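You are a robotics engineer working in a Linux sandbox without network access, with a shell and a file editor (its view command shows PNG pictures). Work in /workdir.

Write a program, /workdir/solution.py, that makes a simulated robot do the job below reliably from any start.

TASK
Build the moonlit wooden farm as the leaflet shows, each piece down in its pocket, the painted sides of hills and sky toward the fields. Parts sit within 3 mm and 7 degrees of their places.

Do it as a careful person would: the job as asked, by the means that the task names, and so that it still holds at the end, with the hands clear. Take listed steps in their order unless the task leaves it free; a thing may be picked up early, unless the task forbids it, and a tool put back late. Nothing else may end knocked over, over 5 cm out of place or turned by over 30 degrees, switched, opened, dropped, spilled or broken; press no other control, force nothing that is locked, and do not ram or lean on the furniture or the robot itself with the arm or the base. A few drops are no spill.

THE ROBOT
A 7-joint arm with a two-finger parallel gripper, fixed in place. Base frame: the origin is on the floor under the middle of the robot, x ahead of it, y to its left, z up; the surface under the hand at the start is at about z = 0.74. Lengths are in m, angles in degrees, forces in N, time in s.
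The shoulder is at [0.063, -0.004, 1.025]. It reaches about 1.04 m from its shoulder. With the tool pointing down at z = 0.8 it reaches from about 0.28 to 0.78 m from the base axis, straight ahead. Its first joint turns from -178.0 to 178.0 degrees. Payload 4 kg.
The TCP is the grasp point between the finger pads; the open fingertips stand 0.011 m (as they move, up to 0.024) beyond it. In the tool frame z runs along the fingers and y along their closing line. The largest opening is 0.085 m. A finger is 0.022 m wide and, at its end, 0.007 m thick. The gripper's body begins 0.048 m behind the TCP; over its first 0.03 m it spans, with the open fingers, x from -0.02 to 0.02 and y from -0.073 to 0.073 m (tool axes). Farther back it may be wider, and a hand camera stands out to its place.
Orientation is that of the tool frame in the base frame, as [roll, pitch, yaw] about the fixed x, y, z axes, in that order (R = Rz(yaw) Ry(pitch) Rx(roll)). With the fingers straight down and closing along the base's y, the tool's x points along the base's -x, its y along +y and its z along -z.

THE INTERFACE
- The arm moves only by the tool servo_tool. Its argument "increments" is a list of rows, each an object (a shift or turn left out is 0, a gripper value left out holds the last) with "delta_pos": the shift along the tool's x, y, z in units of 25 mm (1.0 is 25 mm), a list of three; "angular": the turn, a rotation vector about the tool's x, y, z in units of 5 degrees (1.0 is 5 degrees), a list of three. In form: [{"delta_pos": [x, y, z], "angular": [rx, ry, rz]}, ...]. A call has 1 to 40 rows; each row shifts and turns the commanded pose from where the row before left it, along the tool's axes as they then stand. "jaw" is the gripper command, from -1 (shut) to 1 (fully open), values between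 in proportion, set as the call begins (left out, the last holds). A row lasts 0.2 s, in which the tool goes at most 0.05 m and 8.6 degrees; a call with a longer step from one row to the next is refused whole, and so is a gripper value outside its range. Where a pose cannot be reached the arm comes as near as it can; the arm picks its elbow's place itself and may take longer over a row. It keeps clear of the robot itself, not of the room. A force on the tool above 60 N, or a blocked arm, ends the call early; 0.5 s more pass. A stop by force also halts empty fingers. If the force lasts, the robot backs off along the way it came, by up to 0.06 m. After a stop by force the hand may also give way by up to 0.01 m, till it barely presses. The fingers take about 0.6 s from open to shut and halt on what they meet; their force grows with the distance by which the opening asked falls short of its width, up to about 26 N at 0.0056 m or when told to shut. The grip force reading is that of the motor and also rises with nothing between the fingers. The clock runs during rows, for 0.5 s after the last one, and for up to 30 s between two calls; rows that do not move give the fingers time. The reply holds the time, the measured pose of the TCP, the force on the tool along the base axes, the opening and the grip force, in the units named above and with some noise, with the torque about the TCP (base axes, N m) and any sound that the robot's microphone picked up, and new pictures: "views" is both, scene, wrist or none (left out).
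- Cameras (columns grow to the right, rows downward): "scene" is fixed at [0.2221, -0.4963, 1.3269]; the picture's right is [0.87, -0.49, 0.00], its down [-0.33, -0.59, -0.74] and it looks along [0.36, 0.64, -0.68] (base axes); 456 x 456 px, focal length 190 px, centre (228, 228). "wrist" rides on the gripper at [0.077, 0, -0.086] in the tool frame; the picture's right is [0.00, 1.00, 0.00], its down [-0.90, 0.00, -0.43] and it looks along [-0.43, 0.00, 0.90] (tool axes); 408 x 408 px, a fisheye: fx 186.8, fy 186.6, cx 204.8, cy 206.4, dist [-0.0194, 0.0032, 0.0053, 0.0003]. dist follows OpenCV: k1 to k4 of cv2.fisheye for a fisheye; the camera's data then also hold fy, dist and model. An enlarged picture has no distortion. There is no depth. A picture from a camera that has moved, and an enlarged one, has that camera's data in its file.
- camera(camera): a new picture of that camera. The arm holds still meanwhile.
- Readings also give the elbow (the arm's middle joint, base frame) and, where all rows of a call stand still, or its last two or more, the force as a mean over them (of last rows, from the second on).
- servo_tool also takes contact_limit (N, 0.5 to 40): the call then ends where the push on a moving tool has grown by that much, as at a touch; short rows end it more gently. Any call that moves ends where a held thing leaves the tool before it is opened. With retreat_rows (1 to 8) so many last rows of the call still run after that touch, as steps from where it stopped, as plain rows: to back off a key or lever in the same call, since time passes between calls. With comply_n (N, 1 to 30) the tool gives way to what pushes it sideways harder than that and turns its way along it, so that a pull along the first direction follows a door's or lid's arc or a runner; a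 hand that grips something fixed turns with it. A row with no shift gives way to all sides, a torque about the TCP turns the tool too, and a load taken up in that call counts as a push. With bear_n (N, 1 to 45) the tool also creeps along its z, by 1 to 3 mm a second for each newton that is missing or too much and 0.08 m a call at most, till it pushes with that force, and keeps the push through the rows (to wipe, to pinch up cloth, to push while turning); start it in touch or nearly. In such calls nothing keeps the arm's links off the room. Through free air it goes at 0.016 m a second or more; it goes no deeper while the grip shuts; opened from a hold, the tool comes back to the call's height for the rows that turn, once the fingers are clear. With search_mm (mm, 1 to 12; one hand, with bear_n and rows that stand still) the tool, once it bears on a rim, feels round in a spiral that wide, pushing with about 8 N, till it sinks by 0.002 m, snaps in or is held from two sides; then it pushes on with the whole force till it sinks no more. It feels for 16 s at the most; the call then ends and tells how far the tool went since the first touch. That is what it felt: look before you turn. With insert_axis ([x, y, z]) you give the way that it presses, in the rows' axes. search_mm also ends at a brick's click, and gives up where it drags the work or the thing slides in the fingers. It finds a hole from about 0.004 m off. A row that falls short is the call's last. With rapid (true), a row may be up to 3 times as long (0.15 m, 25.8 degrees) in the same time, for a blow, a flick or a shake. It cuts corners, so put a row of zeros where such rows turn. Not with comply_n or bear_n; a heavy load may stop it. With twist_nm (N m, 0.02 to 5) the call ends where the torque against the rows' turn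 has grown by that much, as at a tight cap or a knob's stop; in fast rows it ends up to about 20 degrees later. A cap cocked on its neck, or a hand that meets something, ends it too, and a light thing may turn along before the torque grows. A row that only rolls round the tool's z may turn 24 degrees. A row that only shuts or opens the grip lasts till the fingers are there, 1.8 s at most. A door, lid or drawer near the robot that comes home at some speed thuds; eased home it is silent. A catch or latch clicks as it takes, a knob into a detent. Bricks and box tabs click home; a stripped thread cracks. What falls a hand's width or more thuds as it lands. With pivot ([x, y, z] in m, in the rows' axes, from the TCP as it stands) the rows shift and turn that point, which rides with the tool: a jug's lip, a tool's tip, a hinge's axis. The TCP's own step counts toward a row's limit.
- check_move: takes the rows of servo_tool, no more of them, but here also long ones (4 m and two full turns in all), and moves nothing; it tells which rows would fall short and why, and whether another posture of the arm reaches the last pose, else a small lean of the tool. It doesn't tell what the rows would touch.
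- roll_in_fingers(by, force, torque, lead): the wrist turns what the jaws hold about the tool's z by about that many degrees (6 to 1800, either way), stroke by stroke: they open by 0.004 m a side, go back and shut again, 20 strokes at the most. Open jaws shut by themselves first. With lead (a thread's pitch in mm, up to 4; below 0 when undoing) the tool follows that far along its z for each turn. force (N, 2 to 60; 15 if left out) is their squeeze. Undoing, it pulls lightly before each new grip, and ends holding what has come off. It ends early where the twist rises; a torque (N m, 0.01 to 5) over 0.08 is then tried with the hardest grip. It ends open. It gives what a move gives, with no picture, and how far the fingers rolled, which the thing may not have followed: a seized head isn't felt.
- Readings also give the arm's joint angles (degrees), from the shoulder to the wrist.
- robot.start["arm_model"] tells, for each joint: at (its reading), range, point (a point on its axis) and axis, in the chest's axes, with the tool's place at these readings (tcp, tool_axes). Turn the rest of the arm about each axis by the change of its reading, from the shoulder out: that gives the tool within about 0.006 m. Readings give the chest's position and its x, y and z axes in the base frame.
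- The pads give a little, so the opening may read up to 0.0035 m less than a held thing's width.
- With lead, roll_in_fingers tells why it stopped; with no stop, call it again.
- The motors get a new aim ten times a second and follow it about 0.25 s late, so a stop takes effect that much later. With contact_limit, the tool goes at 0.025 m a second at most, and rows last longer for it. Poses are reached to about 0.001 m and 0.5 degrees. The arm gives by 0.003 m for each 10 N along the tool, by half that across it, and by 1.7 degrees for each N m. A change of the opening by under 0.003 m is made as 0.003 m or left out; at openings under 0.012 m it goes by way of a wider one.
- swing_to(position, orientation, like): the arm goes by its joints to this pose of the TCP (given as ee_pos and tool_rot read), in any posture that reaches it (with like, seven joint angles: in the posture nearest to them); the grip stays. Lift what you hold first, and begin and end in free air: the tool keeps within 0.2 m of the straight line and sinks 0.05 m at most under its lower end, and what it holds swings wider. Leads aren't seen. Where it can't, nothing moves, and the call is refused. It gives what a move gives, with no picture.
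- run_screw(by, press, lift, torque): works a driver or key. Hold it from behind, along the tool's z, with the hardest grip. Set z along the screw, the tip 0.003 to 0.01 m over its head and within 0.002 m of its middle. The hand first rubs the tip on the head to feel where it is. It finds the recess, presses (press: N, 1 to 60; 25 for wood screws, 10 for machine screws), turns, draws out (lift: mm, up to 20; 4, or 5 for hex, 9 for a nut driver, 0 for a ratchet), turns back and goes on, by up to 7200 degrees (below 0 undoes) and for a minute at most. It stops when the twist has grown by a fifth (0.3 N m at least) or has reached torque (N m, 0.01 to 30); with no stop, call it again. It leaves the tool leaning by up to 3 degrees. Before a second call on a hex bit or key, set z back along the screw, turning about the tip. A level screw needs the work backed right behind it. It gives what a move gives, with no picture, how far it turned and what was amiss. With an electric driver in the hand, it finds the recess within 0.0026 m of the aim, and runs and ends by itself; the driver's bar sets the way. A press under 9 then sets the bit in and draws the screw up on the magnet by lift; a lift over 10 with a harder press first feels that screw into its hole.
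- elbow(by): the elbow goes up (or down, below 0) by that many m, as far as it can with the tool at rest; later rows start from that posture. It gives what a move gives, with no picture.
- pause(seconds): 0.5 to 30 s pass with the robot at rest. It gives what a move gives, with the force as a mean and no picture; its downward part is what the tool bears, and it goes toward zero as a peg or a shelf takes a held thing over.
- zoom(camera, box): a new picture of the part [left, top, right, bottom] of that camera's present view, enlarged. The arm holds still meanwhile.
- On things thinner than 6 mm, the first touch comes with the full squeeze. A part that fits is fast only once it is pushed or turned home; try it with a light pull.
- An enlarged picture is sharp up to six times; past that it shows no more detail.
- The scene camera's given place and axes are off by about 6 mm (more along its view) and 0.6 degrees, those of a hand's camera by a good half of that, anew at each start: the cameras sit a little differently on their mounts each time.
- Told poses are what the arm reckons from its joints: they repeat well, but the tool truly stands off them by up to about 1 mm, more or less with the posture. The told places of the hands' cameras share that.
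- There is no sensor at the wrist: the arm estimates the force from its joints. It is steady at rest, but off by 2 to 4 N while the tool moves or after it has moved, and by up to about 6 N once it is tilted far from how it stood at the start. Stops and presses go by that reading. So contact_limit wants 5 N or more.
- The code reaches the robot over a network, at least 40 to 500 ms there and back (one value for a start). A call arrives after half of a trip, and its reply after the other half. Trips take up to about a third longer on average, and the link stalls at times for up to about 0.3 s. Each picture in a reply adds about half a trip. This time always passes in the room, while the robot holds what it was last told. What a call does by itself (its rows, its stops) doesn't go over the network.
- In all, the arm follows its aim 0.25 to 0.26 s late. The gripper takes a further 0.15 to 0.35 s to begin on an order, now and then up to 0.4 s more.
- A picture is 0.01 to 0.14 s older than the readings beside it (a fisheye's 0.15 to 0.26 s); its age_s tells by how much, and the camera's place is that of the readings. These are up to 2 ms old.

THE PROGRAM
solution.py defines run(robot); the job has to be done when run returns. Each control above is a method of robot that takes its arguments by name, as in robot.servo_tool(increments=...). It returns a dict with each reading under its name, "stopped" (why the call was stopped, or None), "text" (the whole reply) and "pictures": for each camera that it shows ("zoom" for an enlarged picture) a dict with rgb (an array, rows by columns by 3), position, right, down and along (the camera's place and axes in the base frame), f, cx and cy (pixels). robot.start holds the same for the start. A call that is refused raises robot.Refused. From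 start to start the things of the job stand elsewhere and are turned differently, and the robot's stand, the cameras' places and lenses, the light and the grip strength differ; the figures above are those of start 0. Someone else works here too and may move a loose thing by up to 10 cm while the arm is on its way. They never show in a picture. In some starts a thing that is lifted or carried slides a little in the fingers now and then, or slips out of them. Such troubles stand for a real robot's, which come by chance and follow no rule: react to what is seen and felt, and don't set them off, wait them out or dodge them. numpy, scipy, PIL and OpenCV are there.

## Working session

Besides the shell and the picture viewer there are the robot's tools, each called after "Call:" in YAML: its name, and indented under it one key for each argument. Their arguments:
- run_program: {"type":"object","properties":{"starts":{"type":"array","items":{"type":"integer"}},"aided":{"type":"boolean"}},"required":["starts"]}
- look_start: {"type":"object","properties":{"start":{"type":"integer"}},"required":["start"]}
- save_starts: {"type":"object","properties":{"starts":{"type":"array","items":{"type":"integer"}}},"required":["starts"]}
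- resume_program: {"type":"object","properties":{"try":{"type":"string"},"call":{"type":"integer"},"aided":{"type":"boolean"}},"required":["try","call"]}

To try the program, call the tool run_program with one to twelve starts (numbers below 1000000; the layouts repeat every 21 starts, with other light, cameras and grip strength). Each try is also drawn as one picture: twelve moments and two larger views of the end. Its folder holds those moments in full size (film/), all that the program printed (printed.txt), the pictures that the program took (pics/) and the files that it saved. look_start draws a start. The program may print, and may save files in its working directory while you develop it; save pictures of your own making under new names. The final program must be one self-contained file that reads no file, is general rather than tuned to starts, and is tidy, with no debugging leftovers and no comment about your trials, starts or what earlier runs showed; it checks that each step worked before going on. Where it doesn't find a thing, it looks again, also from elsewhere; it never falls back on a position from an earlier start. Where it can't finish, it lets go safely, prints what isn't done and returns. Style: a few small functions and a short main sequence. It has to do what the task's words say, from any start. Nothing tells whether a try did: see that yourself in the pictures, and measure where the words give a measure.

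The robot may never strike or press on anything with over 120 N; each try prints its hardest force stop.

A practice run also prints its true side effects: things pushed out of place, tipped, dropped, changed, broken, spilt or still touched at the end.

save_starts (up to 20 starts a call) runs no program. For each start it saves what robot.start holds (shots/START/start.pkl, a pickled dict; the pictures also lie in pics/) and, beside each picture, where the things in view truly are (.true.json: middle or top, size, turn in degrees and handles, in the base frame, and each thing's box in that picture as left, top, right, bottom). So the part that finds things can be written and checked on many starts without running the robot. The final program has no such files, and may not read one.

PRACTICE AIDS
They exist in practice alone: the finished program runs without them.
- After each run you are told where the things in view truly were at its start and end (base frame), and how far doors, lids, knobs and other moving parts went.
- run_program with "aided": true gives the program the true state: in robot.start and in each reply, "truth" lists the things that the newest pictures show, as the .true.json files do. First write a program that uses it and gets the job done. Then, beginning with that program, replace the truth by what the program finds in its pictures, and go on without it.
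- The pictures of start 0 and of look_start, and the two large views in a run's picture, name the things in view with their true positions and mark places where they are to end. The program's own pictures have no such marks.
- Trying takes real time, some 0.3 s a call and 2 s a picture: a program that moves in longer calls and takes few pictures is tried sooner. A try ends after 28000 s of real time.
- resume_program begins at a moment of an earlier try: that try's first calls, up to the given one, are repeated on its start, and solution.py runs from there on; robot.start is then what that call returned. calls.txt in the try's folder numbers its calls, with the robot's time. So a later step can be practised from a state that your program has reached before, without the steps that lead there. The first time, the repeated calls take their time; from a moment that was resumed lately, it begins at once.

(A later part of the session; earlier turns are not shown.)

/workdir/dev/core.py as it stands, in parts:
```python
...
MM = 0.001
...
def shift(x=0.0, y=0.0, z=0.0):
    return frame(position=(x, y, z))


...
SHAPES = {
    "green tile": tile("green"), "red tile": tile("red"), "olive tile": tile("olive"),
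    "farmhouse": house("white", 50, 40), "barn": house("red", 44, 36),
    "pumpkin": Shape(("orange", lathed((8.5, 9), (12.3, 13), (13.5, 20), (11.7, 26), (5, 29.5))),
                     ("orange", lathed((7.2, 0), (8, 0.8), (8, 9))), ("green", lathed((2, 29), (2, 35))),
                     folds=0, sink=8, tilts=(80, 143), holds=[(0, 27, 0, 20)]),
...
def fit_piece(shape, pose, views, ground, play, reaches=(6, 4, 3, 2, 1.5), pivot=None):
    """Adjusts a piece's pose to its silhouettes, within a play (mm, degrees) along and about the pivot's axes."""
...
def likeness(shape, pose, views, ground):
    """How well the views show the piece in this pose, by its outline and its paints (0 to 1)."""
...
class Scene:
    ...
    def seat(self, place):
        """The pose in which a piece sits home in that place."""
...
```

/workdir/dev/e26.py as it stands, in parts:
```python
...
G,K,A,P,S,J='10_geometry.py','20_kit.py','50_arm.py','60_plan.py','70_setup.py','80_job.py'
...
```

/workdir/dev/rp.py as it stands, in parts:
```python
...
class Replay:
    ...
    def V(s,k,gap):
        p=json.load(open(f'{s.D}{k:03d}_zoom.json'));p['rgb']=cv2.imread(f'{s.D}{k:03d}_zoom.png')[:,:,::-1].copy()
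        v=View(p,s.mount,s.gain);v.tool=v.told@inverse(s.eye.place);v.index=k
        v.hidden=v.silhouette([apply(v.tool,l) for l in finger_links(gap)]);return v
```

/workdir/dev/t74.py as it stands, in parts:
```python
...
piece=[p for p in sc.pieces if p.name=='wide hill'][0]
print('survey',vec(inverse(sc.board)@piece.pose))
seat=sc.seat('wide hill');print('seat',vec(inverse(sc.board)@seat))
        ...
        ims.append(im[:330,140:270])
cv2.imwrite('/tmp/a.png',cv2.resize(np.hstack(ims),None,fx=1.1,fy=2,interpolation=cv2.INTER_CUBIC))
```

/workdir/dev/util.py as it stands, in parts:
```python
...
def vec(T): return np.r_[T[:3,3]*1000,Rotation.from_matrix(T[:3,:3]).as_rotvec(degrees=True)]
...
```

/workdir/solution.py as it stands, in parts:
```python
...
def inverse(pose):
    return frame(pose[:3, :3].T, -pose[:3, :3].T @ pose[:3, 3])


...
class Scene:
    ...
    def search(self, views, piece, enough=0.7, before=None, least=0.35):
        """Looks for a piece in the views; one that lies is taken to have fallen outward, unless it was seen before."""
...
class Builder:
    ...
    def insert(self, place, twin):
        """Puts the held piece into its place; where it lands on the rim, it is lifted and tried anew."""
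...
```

```bash
cd /workdir; md5sum solution.py; ls runs/034_start187/pics | grep png | sort -n | head -40 | tr '\n' ' '; echo; sed -n 1122,1188p solution.py; sed -n 716,816p solution.py; cd dev; cat > /tmp/q.py <<'E'
import sys;sys.path.insert(0,'/workdir/dev')
from rp import *
R=Replay('034_start187');sc=R.scene
print(vec(sc.board),vec(R.mount),R.gain)
for p in sc.pieces: print(p.name,None if p.pose is None else vec(inverse(sc.board)@p.pose))
E
OMP_NUM_THREADS=1 python3 /tmp/q.py
```

```text
59bde558a5ed7ac9e6def0c5b5c6e0fa  solution.py
000_scene.png 000_wrist.png 005_wrist.png 006_zoom.png 010_zoom.png 013_zoom.png 015_zoom.png 019_zoom.png 023_zoom.png 026_zoom.png 030_zoom.png 034_zoom.png 038_zoom.png 042_zoom.png 046_zoom.png 049_zoom.png 053_zoom.png 055_zoom.png 058_zoom.png 060_zoom.png 063_zoom.png 069_zoom.png 071_zoom.png 074_zoom.png 076_zoom.png 084_zoom.png 085_zoom.png 098_zoom.png 100_zoom.png 105_zoom.png 107_zoom.png 110_zoom.png 112_zoom.png 119_zoom.png 120_zoom.png 128_zoom.png 131_zoom.png 135_zoom.png 138_zoom.png 140_zoom.png 
def fly(arm, target):
    """Goes to a pose through free air, twisting the hand first, and comes to rest."""
    arm.twist_to(arm.twist(target))
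    arm.travel(target, rest=3)


def find_board(arm, eye):
    fly(arm, frame(arm.aim[:3, :3], (*arm.aim[:2, 3], TABLE_Z + 0.34)))
    for reach, bearing in itertools.product((0.47, 0.58), (-20, 30, -60, 70)):
        fly(arm, eye.vantage(apply(turn(Z, bearing), (reach, 0, TABLE_Z)), 0.45 * Z))
        view = eye.zoom(match_board(eye.wide())[:3, 3], 0.15)
        board, _, share = fit_board([view], match_board(view), eye.mount, (5, 4, 2), (10, 10, 10, 1, 1, 3), FIXED)
        if share > 0.7:
            return board
    raise Failed("the board is not in sight")


def calibrate(arm, eye, board):
    """Finds how the camera truly sits, from tilted, shifted and turned views of the board; returns the board's pose."""
    centre, views = board[:3, 3], []
    tilted = [eye.vantage(centre, board[:3, :3] @ offset)
              for offset in ((0, 0.13, 0.2), (0.12, 0, 0.2), (0, -0.13, 0.2))]
    stations = (-0.13, 0.2, 0), (0.13, 0.2, 0), (0, 0.2, 0), (0, 0.1, 110), (0, 0.1, -110), (0, 0.1, 0)
    level = [arm.pose_at(np.r_[apply(board, (0, y, z)), 0, 0, 0, twist]) for y, z, twist in stations]
    fly(arm, shift(z=0.12) @ level[2])
    for index, pose in enumerate(tilted + level):
        fly(arm, pose)
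        views.append(eye.zoom(centre, 0.1) if index < 6 else eye.zoom(centre + 0.02 * pose[:3, 0], 0.06))
    for some, reaches in ((views[:6], (5, 4, 3)), (views, (10, 7, 4, 3, 2, 1, 1))):
        board, eye.mount, share = fit_board(some, board, eye.mount, reaches,
                                            (10, 10, 2, 0.1, 0.1, 2), (4, 4, 4, 0.5, 0.5, 0.5))
    if share < 0.6:
        raise Failed("the camera could not be calibrated")
    fly(arm, shift(z=0.12) @ level[2])
    return shift(*board[:3, 3]) @ turn(Z, np.degrees(np.arctan2(board[1, 0], board[0, 0])))


def survey(arm, eye, board):
    """Views from high above the table around the board."""
    views = []
    for x, y in SURVEY:
        fly(arm, eye.vantage(apply(board, (x, y, -0.02)), 0.42 * Z))
        views.append(eye.zoom(apply(board, (x, y, -0.02)), 0.22))
    return views


def read_scene(views, eye, board):
    """Sets the camera's colours by a survey, and finds the pieces in it."""
    eye.gain = colour_gain(views, board)
    for view in views:
        view.balance(eye.gain)
    scene = Scene(board, views)
    scene.search_lost(views)
    return scene


def explore(arm, eye):
    """Finds the board and what is around it; where that fails, looks again from elsewhere."""
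    for standpoint in STANDPOINTS:
        try:
            arm.board = calibrate(arm, eye, find_board(arm, eye))
            return read_scene(survey(arm, eye, arm.board @ standpoint), eye, arm.board)
        except Failed:
            if standpoint is STANDPOINTS[-1]:
                raise


class Scene:
    """The board, its surroundings and the pieces, as far as they have been seen.

    The rack's frame has the sky's slot where the board's frame has it; that slot is the place called "rack".
    """

    def __init__(self, board, views):
        self.board, self.mat, self.leaflet = board, find_mat(views, board), find_leaflet(views, board)
        self.pieces = [Piece(name) for name in sorted([*SHAPES, "tree", "tree"], key=lambda name: -SHAPES[name].radius)]
        self.sky, self.rack, self.seated = self.pieces[0], None, {}
        front = apply(inverse(board), self.mat)[:, 0].min() / MM - 40
        self.table = apply(board, box((front, front + 650), (-600, 600), (-29, 20)))
        self.move_board(board)
        self.search(views, self.sky)
        if self.sky.pose is None:
            raise Failed("the sky is not in sight")
        x, y, _ = apply(inverse(board), self.sky.middle)
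        self.rack = board @ shift(x - POCKETS["sky"][0] * MM, y, RACK_TOP - BOARD_TOP)
        self.sky.pose = None
        self.move_board(board)

    def move_board(self, board):
        """Notes where the board is now, with all that sits in it."""
        for piece in self.seated.values():
            piece.pose = board @ inverse(self.board) @ piece.pose
        self.board = board
        self.ground = Relief([self.mat, apply(board, BOARD)] + ([] if self.rack is None else [apply(self.rack, RACK)]))

    def empty_pockets(self):
        return [place for place in POCKETS if place not in self.seated]

    def loose(self):
        return [piece for piece in self.pieces if piece not in self.seated.values()]

    def uppermost(self, place):
        """Whether a piece sits in this place with no other on it."""
        return place in self.seated and all(STACKED[upper][0] != place for upper in STACKED if upper in self.seated)

    def undo(self, place):
        """Takes a place for empty again, and with a top-heavy piece those that stand close behind it."""
        for undone in TOP_HEAVY[TOP_HEAVY.index(place):] if place in TOP_HEAVY else [place]:
            self.seated.pop(undone, None)

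    def on_board(self, piece):
        return piece.pose is not None and (np.abs(apply(inverse(self.board), piece.middle)) < BOARD.max(0))[:2].all()

    def seat(self, place):
        """The pose in which a piece sits home in that place."""
        if place in STACKED:
            return self.seated[STACKED[place][0]].pose @ shift(z=STACKED[place][1] * MM)
        if place == "rack":
            return self.rack @ shift(POCKETS["sky"][0] * MM, 0, -RACK_DEPTH)
        x, y, *size = POCKETS[place]
        return self.board @ shift(x * MM, y * MM, -SHAPES[kind(place)].sink) @ turn(Z, sum(size[2:]))

    def relief(self, *without):
        solids = [solid for piece in self.pieces if piece not in without for solid in piece.solids()]
        return Relief([self.leaflet] + solids, self.ground)

    def search(self, views, piece, enough=0.7, before=None, least=0.35):
        """Looks for a piece in the views; one that lies is taken to have fallen outward, unless it was seen before."""
        known = [self.leaflet] + [solid for other in self.pieces if other is not piece for solid in other.solids()]
        taken = [view.silhouette(known, margin=2) + 1 - view.silhouette([self.table]) for view in views]
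        finds = [find_piece(piece.shape, views, taken, self.ground, enough)]
        if before is not None:
            score, pose = fit_resting(piece.shape, before, views, self.ground, 10)
            finds.append((score - 0.1, pose))
        finds += fit_astride(piece.shape, likeliest(finds)[1], views, self.ground)
        score, pose = likeliest(finds)
        piece.pose = pose if score > least else None
        if score > least:
            piece.resolve(piece.middle - self.board[:3, 3] if before is None else before[:3, 2], views)
            if piece is self.sky:
                self.face_sky(views)

    def face_sky(self, views):
        """Takes the side with the stars for the sky's front or, where none show, the side toward the fields."""
        sides = (self.sky.pose, self.sky.pose @ turn(Z, 180))
        self.sky.pose = max(sides, key=lambda pose: stars(pose, views) + 25 * pose[:3, 0] @ self.board[:3, 0])

    def search_lost(self, views):
        for piece in self.pieces:
            if piece.pose is None:
                self.search(views, piece)

    def misses(self, views, piece):
        """Whether the views fail to show a piece where it was."""
        return likeness(piece.shape, piece.pose, showing(views, piece.shape, piece.pose), self.ground) < 0.25

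    def search_moved(self, views):
        """Looks for the loose pieces that no longer show where they were."""
        for piece in self.loose():
            before = piece.pose
            if before is not None and self.misses(views, piece):
                self.search(views, piece, least=0.5)
                piece.pose = before if piece.pose is None else piece.pose


# ---------------------------------------------------------------- the arm

DOWN, WRIST, LEAST_STRETCH = turn(X, 180), -0.31 * Z, 0.28
[ 368.57 -304.14  768.29    0.      0.    -45.01] [-2.14  1.69  2.28  0.29 -0.2   0.13] [0.88 0.92 0.95]
sky None
olive hill None
wide hill None
moon None
narrow hill None
farmhouse None
farmhouse roof None
tree None
tree None
tree None
silo None
barn None
barn roof None
green tile None
red tile None
olive tile None
pumpkin None
dome None
chimney None
```

```bash
cd /workdir/dev; python3 - <<'E'
s=open('t74.py').read()
s=s.replace("print('survey'","S=[R.V(k,.085) for k in R.K[10:18]]\nfor p in sc.pieces[:3]: sc.search(S,p)\nprint('survey'")
s=s.replace("'/tmp/a.png'","'/tmp/c.png'")
open('t74.py','w').write(s)
E
OMP_NUM_THREADS=1 python3 t74.py; sed -n 463,498p ../solution.py
```

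```text
survey [  6.66 341.59 -15.98   0.     0.    -0.18]
seat [30.  62.5 -8.   0.   0.   0. ]
rack 0.8289943324694798 [  6.57 341.73 -16.36   0.     0.    -0.02]
hover [   0.81    5.21  125.61 -116.21 -116.41  -20.6 ]
(np.float64(0.504009922934647), np.float64(0.08600000000000002))
574 [('0.38', array([0.  , 0.02, 0.01])), ('0.13', array([ 3.09, -8.4 , -0.01])), ('0.43', array([3.04, 3.44, 0.66]))] tool in seat [25.36  4.15 98.83] grasp [ 0.83  5.22 85.98]
def outline(shape, pose, view):
    """For each painted solid: its paint, its points on the piece's silhouette, their pixels and normals."""
    polygons = []
    for _, corners in shape.solids:
        pixels = view.project(apply(pose, corners))
        order = cv2.convexHull(pixels.astype(np.float32), returnPoints=False).ravel()
        sides = np.roll(pixels[order], -1, 0) - pixels[order]
        normals = unit(sides[:, ::-1] * (1, -1))
        polygons.append((corners[np.r_[order, order[0]]], np.linalg.norm(sides, axis=1), normals,
                         (normals * pixels[order]).sum(1)))
    spacing = max(2, max(2 * MM, shape.radius / 25) / view.pixel_size(apply(pose, shape.middle)))
    for (paint, _), (corners, lengths, normals, _) in zip(shape.solids, polygons):
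        ends = np.r_[0, np.cumsum(lengths)]
        along = np.linspace(0, ends[-1], min(300, int(ends[-1] / spacing) + 3))[1:-1]
        points = np.transpose([np.interp(along, ends, column) for column in corners.T])
        pixels, outward = view.project(apply(pose, points)), normals[np.searchsorted(ends, along) - 1]
        free = np.all([((pixels + outward) @ sides.T > limits).any(1) for _, _, sides, limits in polygons], 0)
        free &= view.shows(pixels) & view.shows(pixels + 3 * outward)
        if paint != "wood" and free.any():
            yield paint, points[free], pixels[free], outward[free]


def find_edges(shape, pose, view, ground, reach):
    """The silhouette's points in sight, their normals, and how many pixels out the edge truly is (or NaN)."""
    span = max(3, reach * MM / view.pixel_size(apply(pose, shape.middle)))
    steps = np.arange(-span - 3, span + 3, 0.25)
    found = [(np.zeros((0, 3)), np.zeros((0, 2)), np.zeros(0))]
    for paint, points, pixels, normals in outline(shape, pose, view):
        lines = pixels[:, None] + steps[:, None] * normals[:, None]
        match, colour = cv2.blur(sample(view.paints[paint], lines), (7, 1)), sample(view.rgb, lines)
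        drop = (match[:, :-24] - match[:, 24:]).clip(0)
        strength = drop * np.linalg.norm(colour[:, 15:-9] - colour[:, 9:-15], axis=-1)
        rows, top = np.arange(len(lines)), (strength / (1 + (steps[12:-12] / span) ** 2)).argmax(1)
        near = np.abs(steps[12:-12] - steps[top + 12, None]) < 2
        peak = (strength - 0.6 * strength[rows, top, None]).clip(1e-9) * near
        distinct = (drop[rows, top] > 0.2) & (strength[rows, top] > 2)Traceback (most recent call last):
  File "/workdir/dev/t74.py", line 25, in <module>
    pts=outline(shape,q,v)[0]
        ~~~~~~~~~~~~~~~~~~^^^
TypeError: 'generator' object is not subscriptable
```

```bash
cd /workdir/dev; sed -i 's/pts=outline(shape,q,v)\[0\]/pts=np.vstack([o[1] for o in outline(shape,q,v)])/' t74.py; OMP_NUM_THREADS=1 python3 t74.py; sed -n 1036,1120p ../solution.py
```

```text
survey [  6.66 341.59 -15.98   0.     0.    -0.18]
seat [30.  62.5 -8.   0.   0.   0. ]
rack 0.8289943324694798 [  6.57 341.73 -16.36   0.     0.    -0.02]
hover [   0.81    5.21  125.61 -116.21 -116.41  -20.6 ]
(np.float64(0.504009922934647), np.float64(0.08600000000000002))
574 [('0.38', array([0.  , 0.02, 0.01])), ('0.13', array([ 3.09, -8.4 , -0.01])), ('0.43', array([3.04, 3.44, 0.66]))] tool in seat [25.36  4.15 98.83] grasp [ 0.83  5.22 85.98]
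585 [('0.44', array([0.45, 0.05, 0.  ])), ('0.26', array([ 2.33, -6.3 , -0.  ])), ('0.53', array([-2.6 ,  6.99, -3.28]))] tool in seat [ 25.81   3.39 100.34] grasp [ 1.18  4.78 85.92]
593 [('0.64', array([ 0.05,  0.03, -0.02])), ('0.38', array([ 2.75, -7.55, -0.03])), ('0.61', array([-1.26,  3.46, -2.71]))] tool in seat [ 26.33   6.64 100.52] grasp [ 0.97  4.69 85.9 ]
603 [('0.71', array([ 0.36,  0.04, -0.02])), ('0.53', array([ 2.19, -6.01, -0.02])), ('0.63', array([-4.46,  5.26, -5.01]))] tool in seat [26.4   4.03 99.47] grasp [ 1.1   4.29 85.86]
613 [('0.74', array([ 0.41,  0.05, -0.02])), ('0.57', array([ 1.77, -4.84, -0.02])), ('0.71', array([-5.16,  5.57, -5.37]))] tool in seat [ 25.65   4.61 104.04] grasp [ 1.05  3.86 85.81]
627 [('0.75', array([ 0.43,  0.05, -0.02])), ('0.65', array([ 1.06, -2.91, -0.02])), ('0.69', array([-6.19,  4.99, -5.85]))] tool in seat [ 25.83   3.63 103.24] grasp [ 1.26  3.4  85.77]
638 [('0.74', array([ 0.23,  0.03, -0.01])), ('0.67', array([ 0.43, -1.19, -0.01])), ('0.70', array([-6.05,  5.14, -5.25]))] tool in seat [ 26.48   3.33 103.58] grasp [ 1.26  3.15 85.73]
650 [('0.78', array([ 0.06,  0.02, -0.01])), ('0.73', array([ 0.1 , -0.31, -0.01])), ('0.71', array([-5.97,  4.89, -4.95]))] tool in seat [ 25.78   3.02 103.69] grasp [ 1.18  3.07 85.72]
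663 [('0.74', array([-0.38, -0.02,  0.01])), ('0.74', array([-1.06,  2.66, -0.09])), ('0.66', array([-2.76,  3.18, -1.57]))] tool in seat [ 25.66   3.73 103.99] grasp [ 1.38  3.46 85.73]
680 [('0.86', array([ 0.21,  0.03, -0.02])), ('0.80', array([ 0.41, -1.15, -0.02])), ('0.74', array([-5.41,  3.9 , -4.72]))] tool in seat [ 27.34   7.02 108.53] grasp [ 1.21  3.21 85.71]
696 [('0.81', array([-0.01,  0.01,  0.  ])), ('0.76', array([-0.05,  0.16,  0.  ])), ('0.71', array([-4.66,  4.34, -3.66]))] tool in seat [ 25.44   4.71 107.5 ] grasp [ 1.3   3.23 85.7 ]
rack 0.39116551732077925 [  6.4  340.31 -14.87  -0.01   0.     0.4 ]
hover [   0.2     7.71  125.03 -119.04 -119.62  -15.75]
(np.float64(0.39709753556630123), np.float64(0.09400000000000003))
835 [('0.28', array([-0.08,  0.03, -0.04])), ('0.07', array([  3.69, -13.74,  -0.01])), ('0.25', array([-1.42,  4.47, -4.58]))] tool in seat [ 24.44   3.21 106.12] grasp [ 1.    7.72 93.97]
# ---------------------------------------------------------------- choosing a grasp

Plan = namedtuple("Plan", "cost grasp width target")
PICK_ROOM, RELEASE_ROOM = 8 * MM, 5 * MM


def pinches(shape):
    """The lines along which the fingers can close on a piece: a cost, a tool pose on the line, and the width."""
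    sides = (90, 270) if shape.folds else range(0, 360, 15)
    for (yaw, width, y, z), side in itertools.product(shape.holds, sides):
        awkward = 0 if shape.small else 2 * yaw + (y / 10) ** 2
        yield awkward, shift(0, y * MM, z * MM) @ turn(Z, yaw + side) @ DOWN, width * MM
    if shape.small:
        for side in (90, 270):
            yield 80, shift(*shape.middle) @ turn(X, side), shape.size[2]


def grasps(shape, pose, lean):
    """The ways to hold a piece with the hand leaning so far at most, as lists of variants of one direction.

    A variant is a cost, the tool's pose in the piece's frame, and the width.
    """
    asides = (0, 6, -6, 10, -10) + (14, -14) * bool(shape.folds)
    slope = 0.95 if not shape.small else 0.6 if shape.folds else 0.3
    for (awkward, line, width), pitch in itertools.product(pinches(shape), (-5, 5, *range(-180, 180, 10))):
        tool = line @ turn(Y, pitch)
        if angle(-Z, (pose @ tool)[:3, 2]) < lean and abs((pose @ tool)[2, 1]) < slope:
            variants = [(awkward + 0.3 * (12 - bite) ** 2 + 0.8 * aside ** 2,
                         tool @ shift(aside * MM, 0, bite * MM - fingertips(width)), width)
                        for bite in (12, 8, 4.5, 2.5, 0) for aside in asides]
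            yield sorted(variants, key=lambda variant: variant[0])


def plan_move(arm, relief, shape, pose, targets, lean):
    """The easiest way to take a piece to one of the targets, the hand leaning so far at most there; or None."""
    cramped, reachable = {}, {}

    def tightness(tool, gap):
        key = (tool.round(3) + 0).tobytes(), gap
        if key not in cramped:
            points = apply(tool, hand_points(gap))
            cramped[key] = next((cost for around, cost in ((1, np.inf), (2, 50), (4, 20), (7, 7))
                                 if relief.room(points, around) < 1.2 * MM), 0)
        return cramped[key]

    def reaches(tool, gap):
        key = (tool.round(2) + 0).tobytes(), tightness(tool, gap)
        if key not in reachable:
            short = np.outer((0, 0.012, 0.024), unit(tool[:3, 3] * (1, 1, 0)))
            approach = apply(tool, hand_points(gap)) - short[:, None]
            lift = max(0.07, 0.015 - relief.room(np.vstack(approach), 4)) if shape.small else 0.04
            reachable[key] = arm.reaches(shift(z=lift) @ tool, tool)
        return reachable[key]

    ways = []
    for variants in grasps(shape, pose, 65):
        pick = pose @ variants[0][1]
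        first = arm.twist(pick)
        for target in targets:
            place = target @ variants[0][1]
            if -place[2, 2] > np.cos(np.radians(lean + 1)):
                last = arm.twist(place)
                turning = 0.12 * abs(last - first) + 0.04 * abs(first - arm.state["joint angles"][6])
                twisted = (first ** 4 + last ** 4) / 70 ** 4
                picking = 100 * (1 + pick[2, 2] + abs(pick[2, 1]))
                placing = 120 * (1 + place[2, 2]) + 0.7 * angle(-Z, place[:3, 2])
                ways.append((turning + twisted + picking + placing, variants, target))
    best = Plan(np.inf, None, None, None)
    for effort, variants, target in sorted(ways, key=lambda way: way[0]):
        for cost, grasp, width in variants:
            ends = (pose @ grasp, width + PICK_ROOM), (target @ grasp, width + RELEASE_ROOM)
            if effort + cost < best.cost and tightness(*ends[0]) < np.inf:
                cost += effort + sum(tightness(*end) for end in ends)
                if cost < best.cost and all(reaches(*end) for end in ends):
                    best = Plan(cost, grasp, width, target)
    return best if best.cost < np.inf else None


# ---------------------------------------------------------------- getting to know the table

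SURVEY = [(-0.1, -0.33), (-0.1, -0.11), (-0.1, 0.11), (-0.1, 0.33),
          (0.15, 0.33), (0.15, 0.11), (0.13, -0.11), (0.13, -0.33)]
STANDPOINTS = [shift(), shift(0.03, 0.08), shift(-0.06, -0.08)]
FIXED, SLIDING = [1e-5] * 6, (1, 1, 1e-5, 1e-5, 1e-5, 0.1)
```

```bash
cd /workdir/dev; cat > t75.py <<'E'
"""187: how the wide hill sat in the fingers, by a wide search; piece pose in the seat's frame (aimed at: x 25, y 0, z 32)"""
from rp import *
R=Replay('034_start187');sc=R.scene;shape=SHAPES['wide hill'];seat=sc.seat('wide hill')
for k in (574,585,593,613,650,696,835):
    v=R.V(k,.008);F=[]
    for z in (32,26,20,14):
        for y in (-4,0,4):
            p=fit_piece(shape,seat@shift(.0255,y*MM,z*MM),[v],sc.ground,(6,1,6,.3,4,.3),(12,8,5,3,1.5,1),v.tool@shift(z=.018))
            F.append((likeness(shape,p,[v],sc.ground),vec(inverse(seat)@p)[1:4]))
    p=fit_piece(shape,seat@shift(.0255,0,.032),[v],sc.ground,(.5,1,.5,.3,.3,.3),(3,1.5,1),v.tool@shift(z=.018))
    F.sort(key=lambda f:-f[0])
    print(k,'as believed %.2f'%likeness(shape,p,[v],sc.ground),' best (y,z,tilt):',*['%.2f %s'%(s,x.round(1)) for s,x in F[:7:2]])
E
OMP_NUM_THREADS=1 python3 t75.py
```

```text
574 as believed 0.86  best (y,z,tilt): 0.89 [-1.3 29.1 -1.2] 0.88 [-2.2 27.6 -2. ] 0.88 [-2.2 27.6 -2. ] 0.88 [-0.3 30.7 -0.2]
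585 as believed 0.76  best (y,z,tilt): 0.86 [-0.6 28.3  0.4] 0.86 [-0.8 28.1  0.3] 0.85 [-1.5 26.7 -0.4] 0.81 [-2.6 24.9 -1.4]
593 as believed 0.73  best (y,z,tilt): 0.78 [-0.5 32.8 -2.3] 0.77 [ 0.5 28.8 -1.7] 0.76 [-1.5 33.5 -3.1] 0.74 [-0.3 27.2 -2.5]
613 as believed 0.71  best (y,z,tilt): 0.88 [-4.1 26.6 -4.3] 0.88 [-4.1 26.5 -4.3] 0.86 [-3.2 28.  -3.4] 0.82 [-2.1 29.4 -2.4]
650 as believed 0.61  best (y,z,tilt): 0.86 [-4.8 25.3 -3.6] 0.86 [-4.8 25.4 -3.5] 0.83 [-3.8 27.  -2.6] 0.78 [-2.8 28.3 -1.6]
696 as believed 0.78  best (y,z,tilt): 0.88 [-3.7 29.3 -3.6] 0.87 [-4.8 27.7 -4.6] 0.86 [-2.2 27.5 -2.4] 0.85 [-2.7 30.7 -2.7]
835 as believed 0.86  best (y,z,tilt): 0.84 [-0.6 30.6 -0.6] 0.84 [-0.6 30.6 -0.6] 0.81 [-1.5 29.1 -1.5] 0.73 [-2.5 27.  -2.5]
```

```bash
cd /workdir; md5sum solution.py runs/034_start*/solution.py | awk '{print $1}' | sort | uniq -c; python3 -c "import ast;ast.parse(open('solution.py').read());print('parses')"; grep -nE "open\(|pickle|imwrite|imread|json|truth|np\.(load|save)|sleep|TODO|debug" solution.py; grep -n "print(" solution.py; for d in runs/034_start*; do echo "${d##*start}: $(tr '\n' '|' < $d/printed.txt)"; done
```

```text
     13 59bde558a5ed7ac9e6def0c5b5c6e0fa
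parses
1634:            print("Trouble:", trouble)
1683:        print("Stopped:", trouble)
1685:    print("Not done: " + ", ".join(missing) if missing else "The farm is built.")
170: The farm is built.|
171: Trouble: the red tile does not sit home|The farm is built.|
173: The farm is built.|
176: Trouble: the sky does not sit home|Trouble: the sky does not sit home|The farm is built.|
181: The farm is built.|
182: Trouble: the green tile has moved|The farm is built.|
183: The farm is built.|
185: Trouble: stopped in row 6: the held thing left the tool; the commanded pose is now the measured one|The farm is built.|
186: The farm is built.|
187: Trouble: the wide hill does not go in|The farm is built.|
189: The farm is built.|
190: The farm is built.|
```

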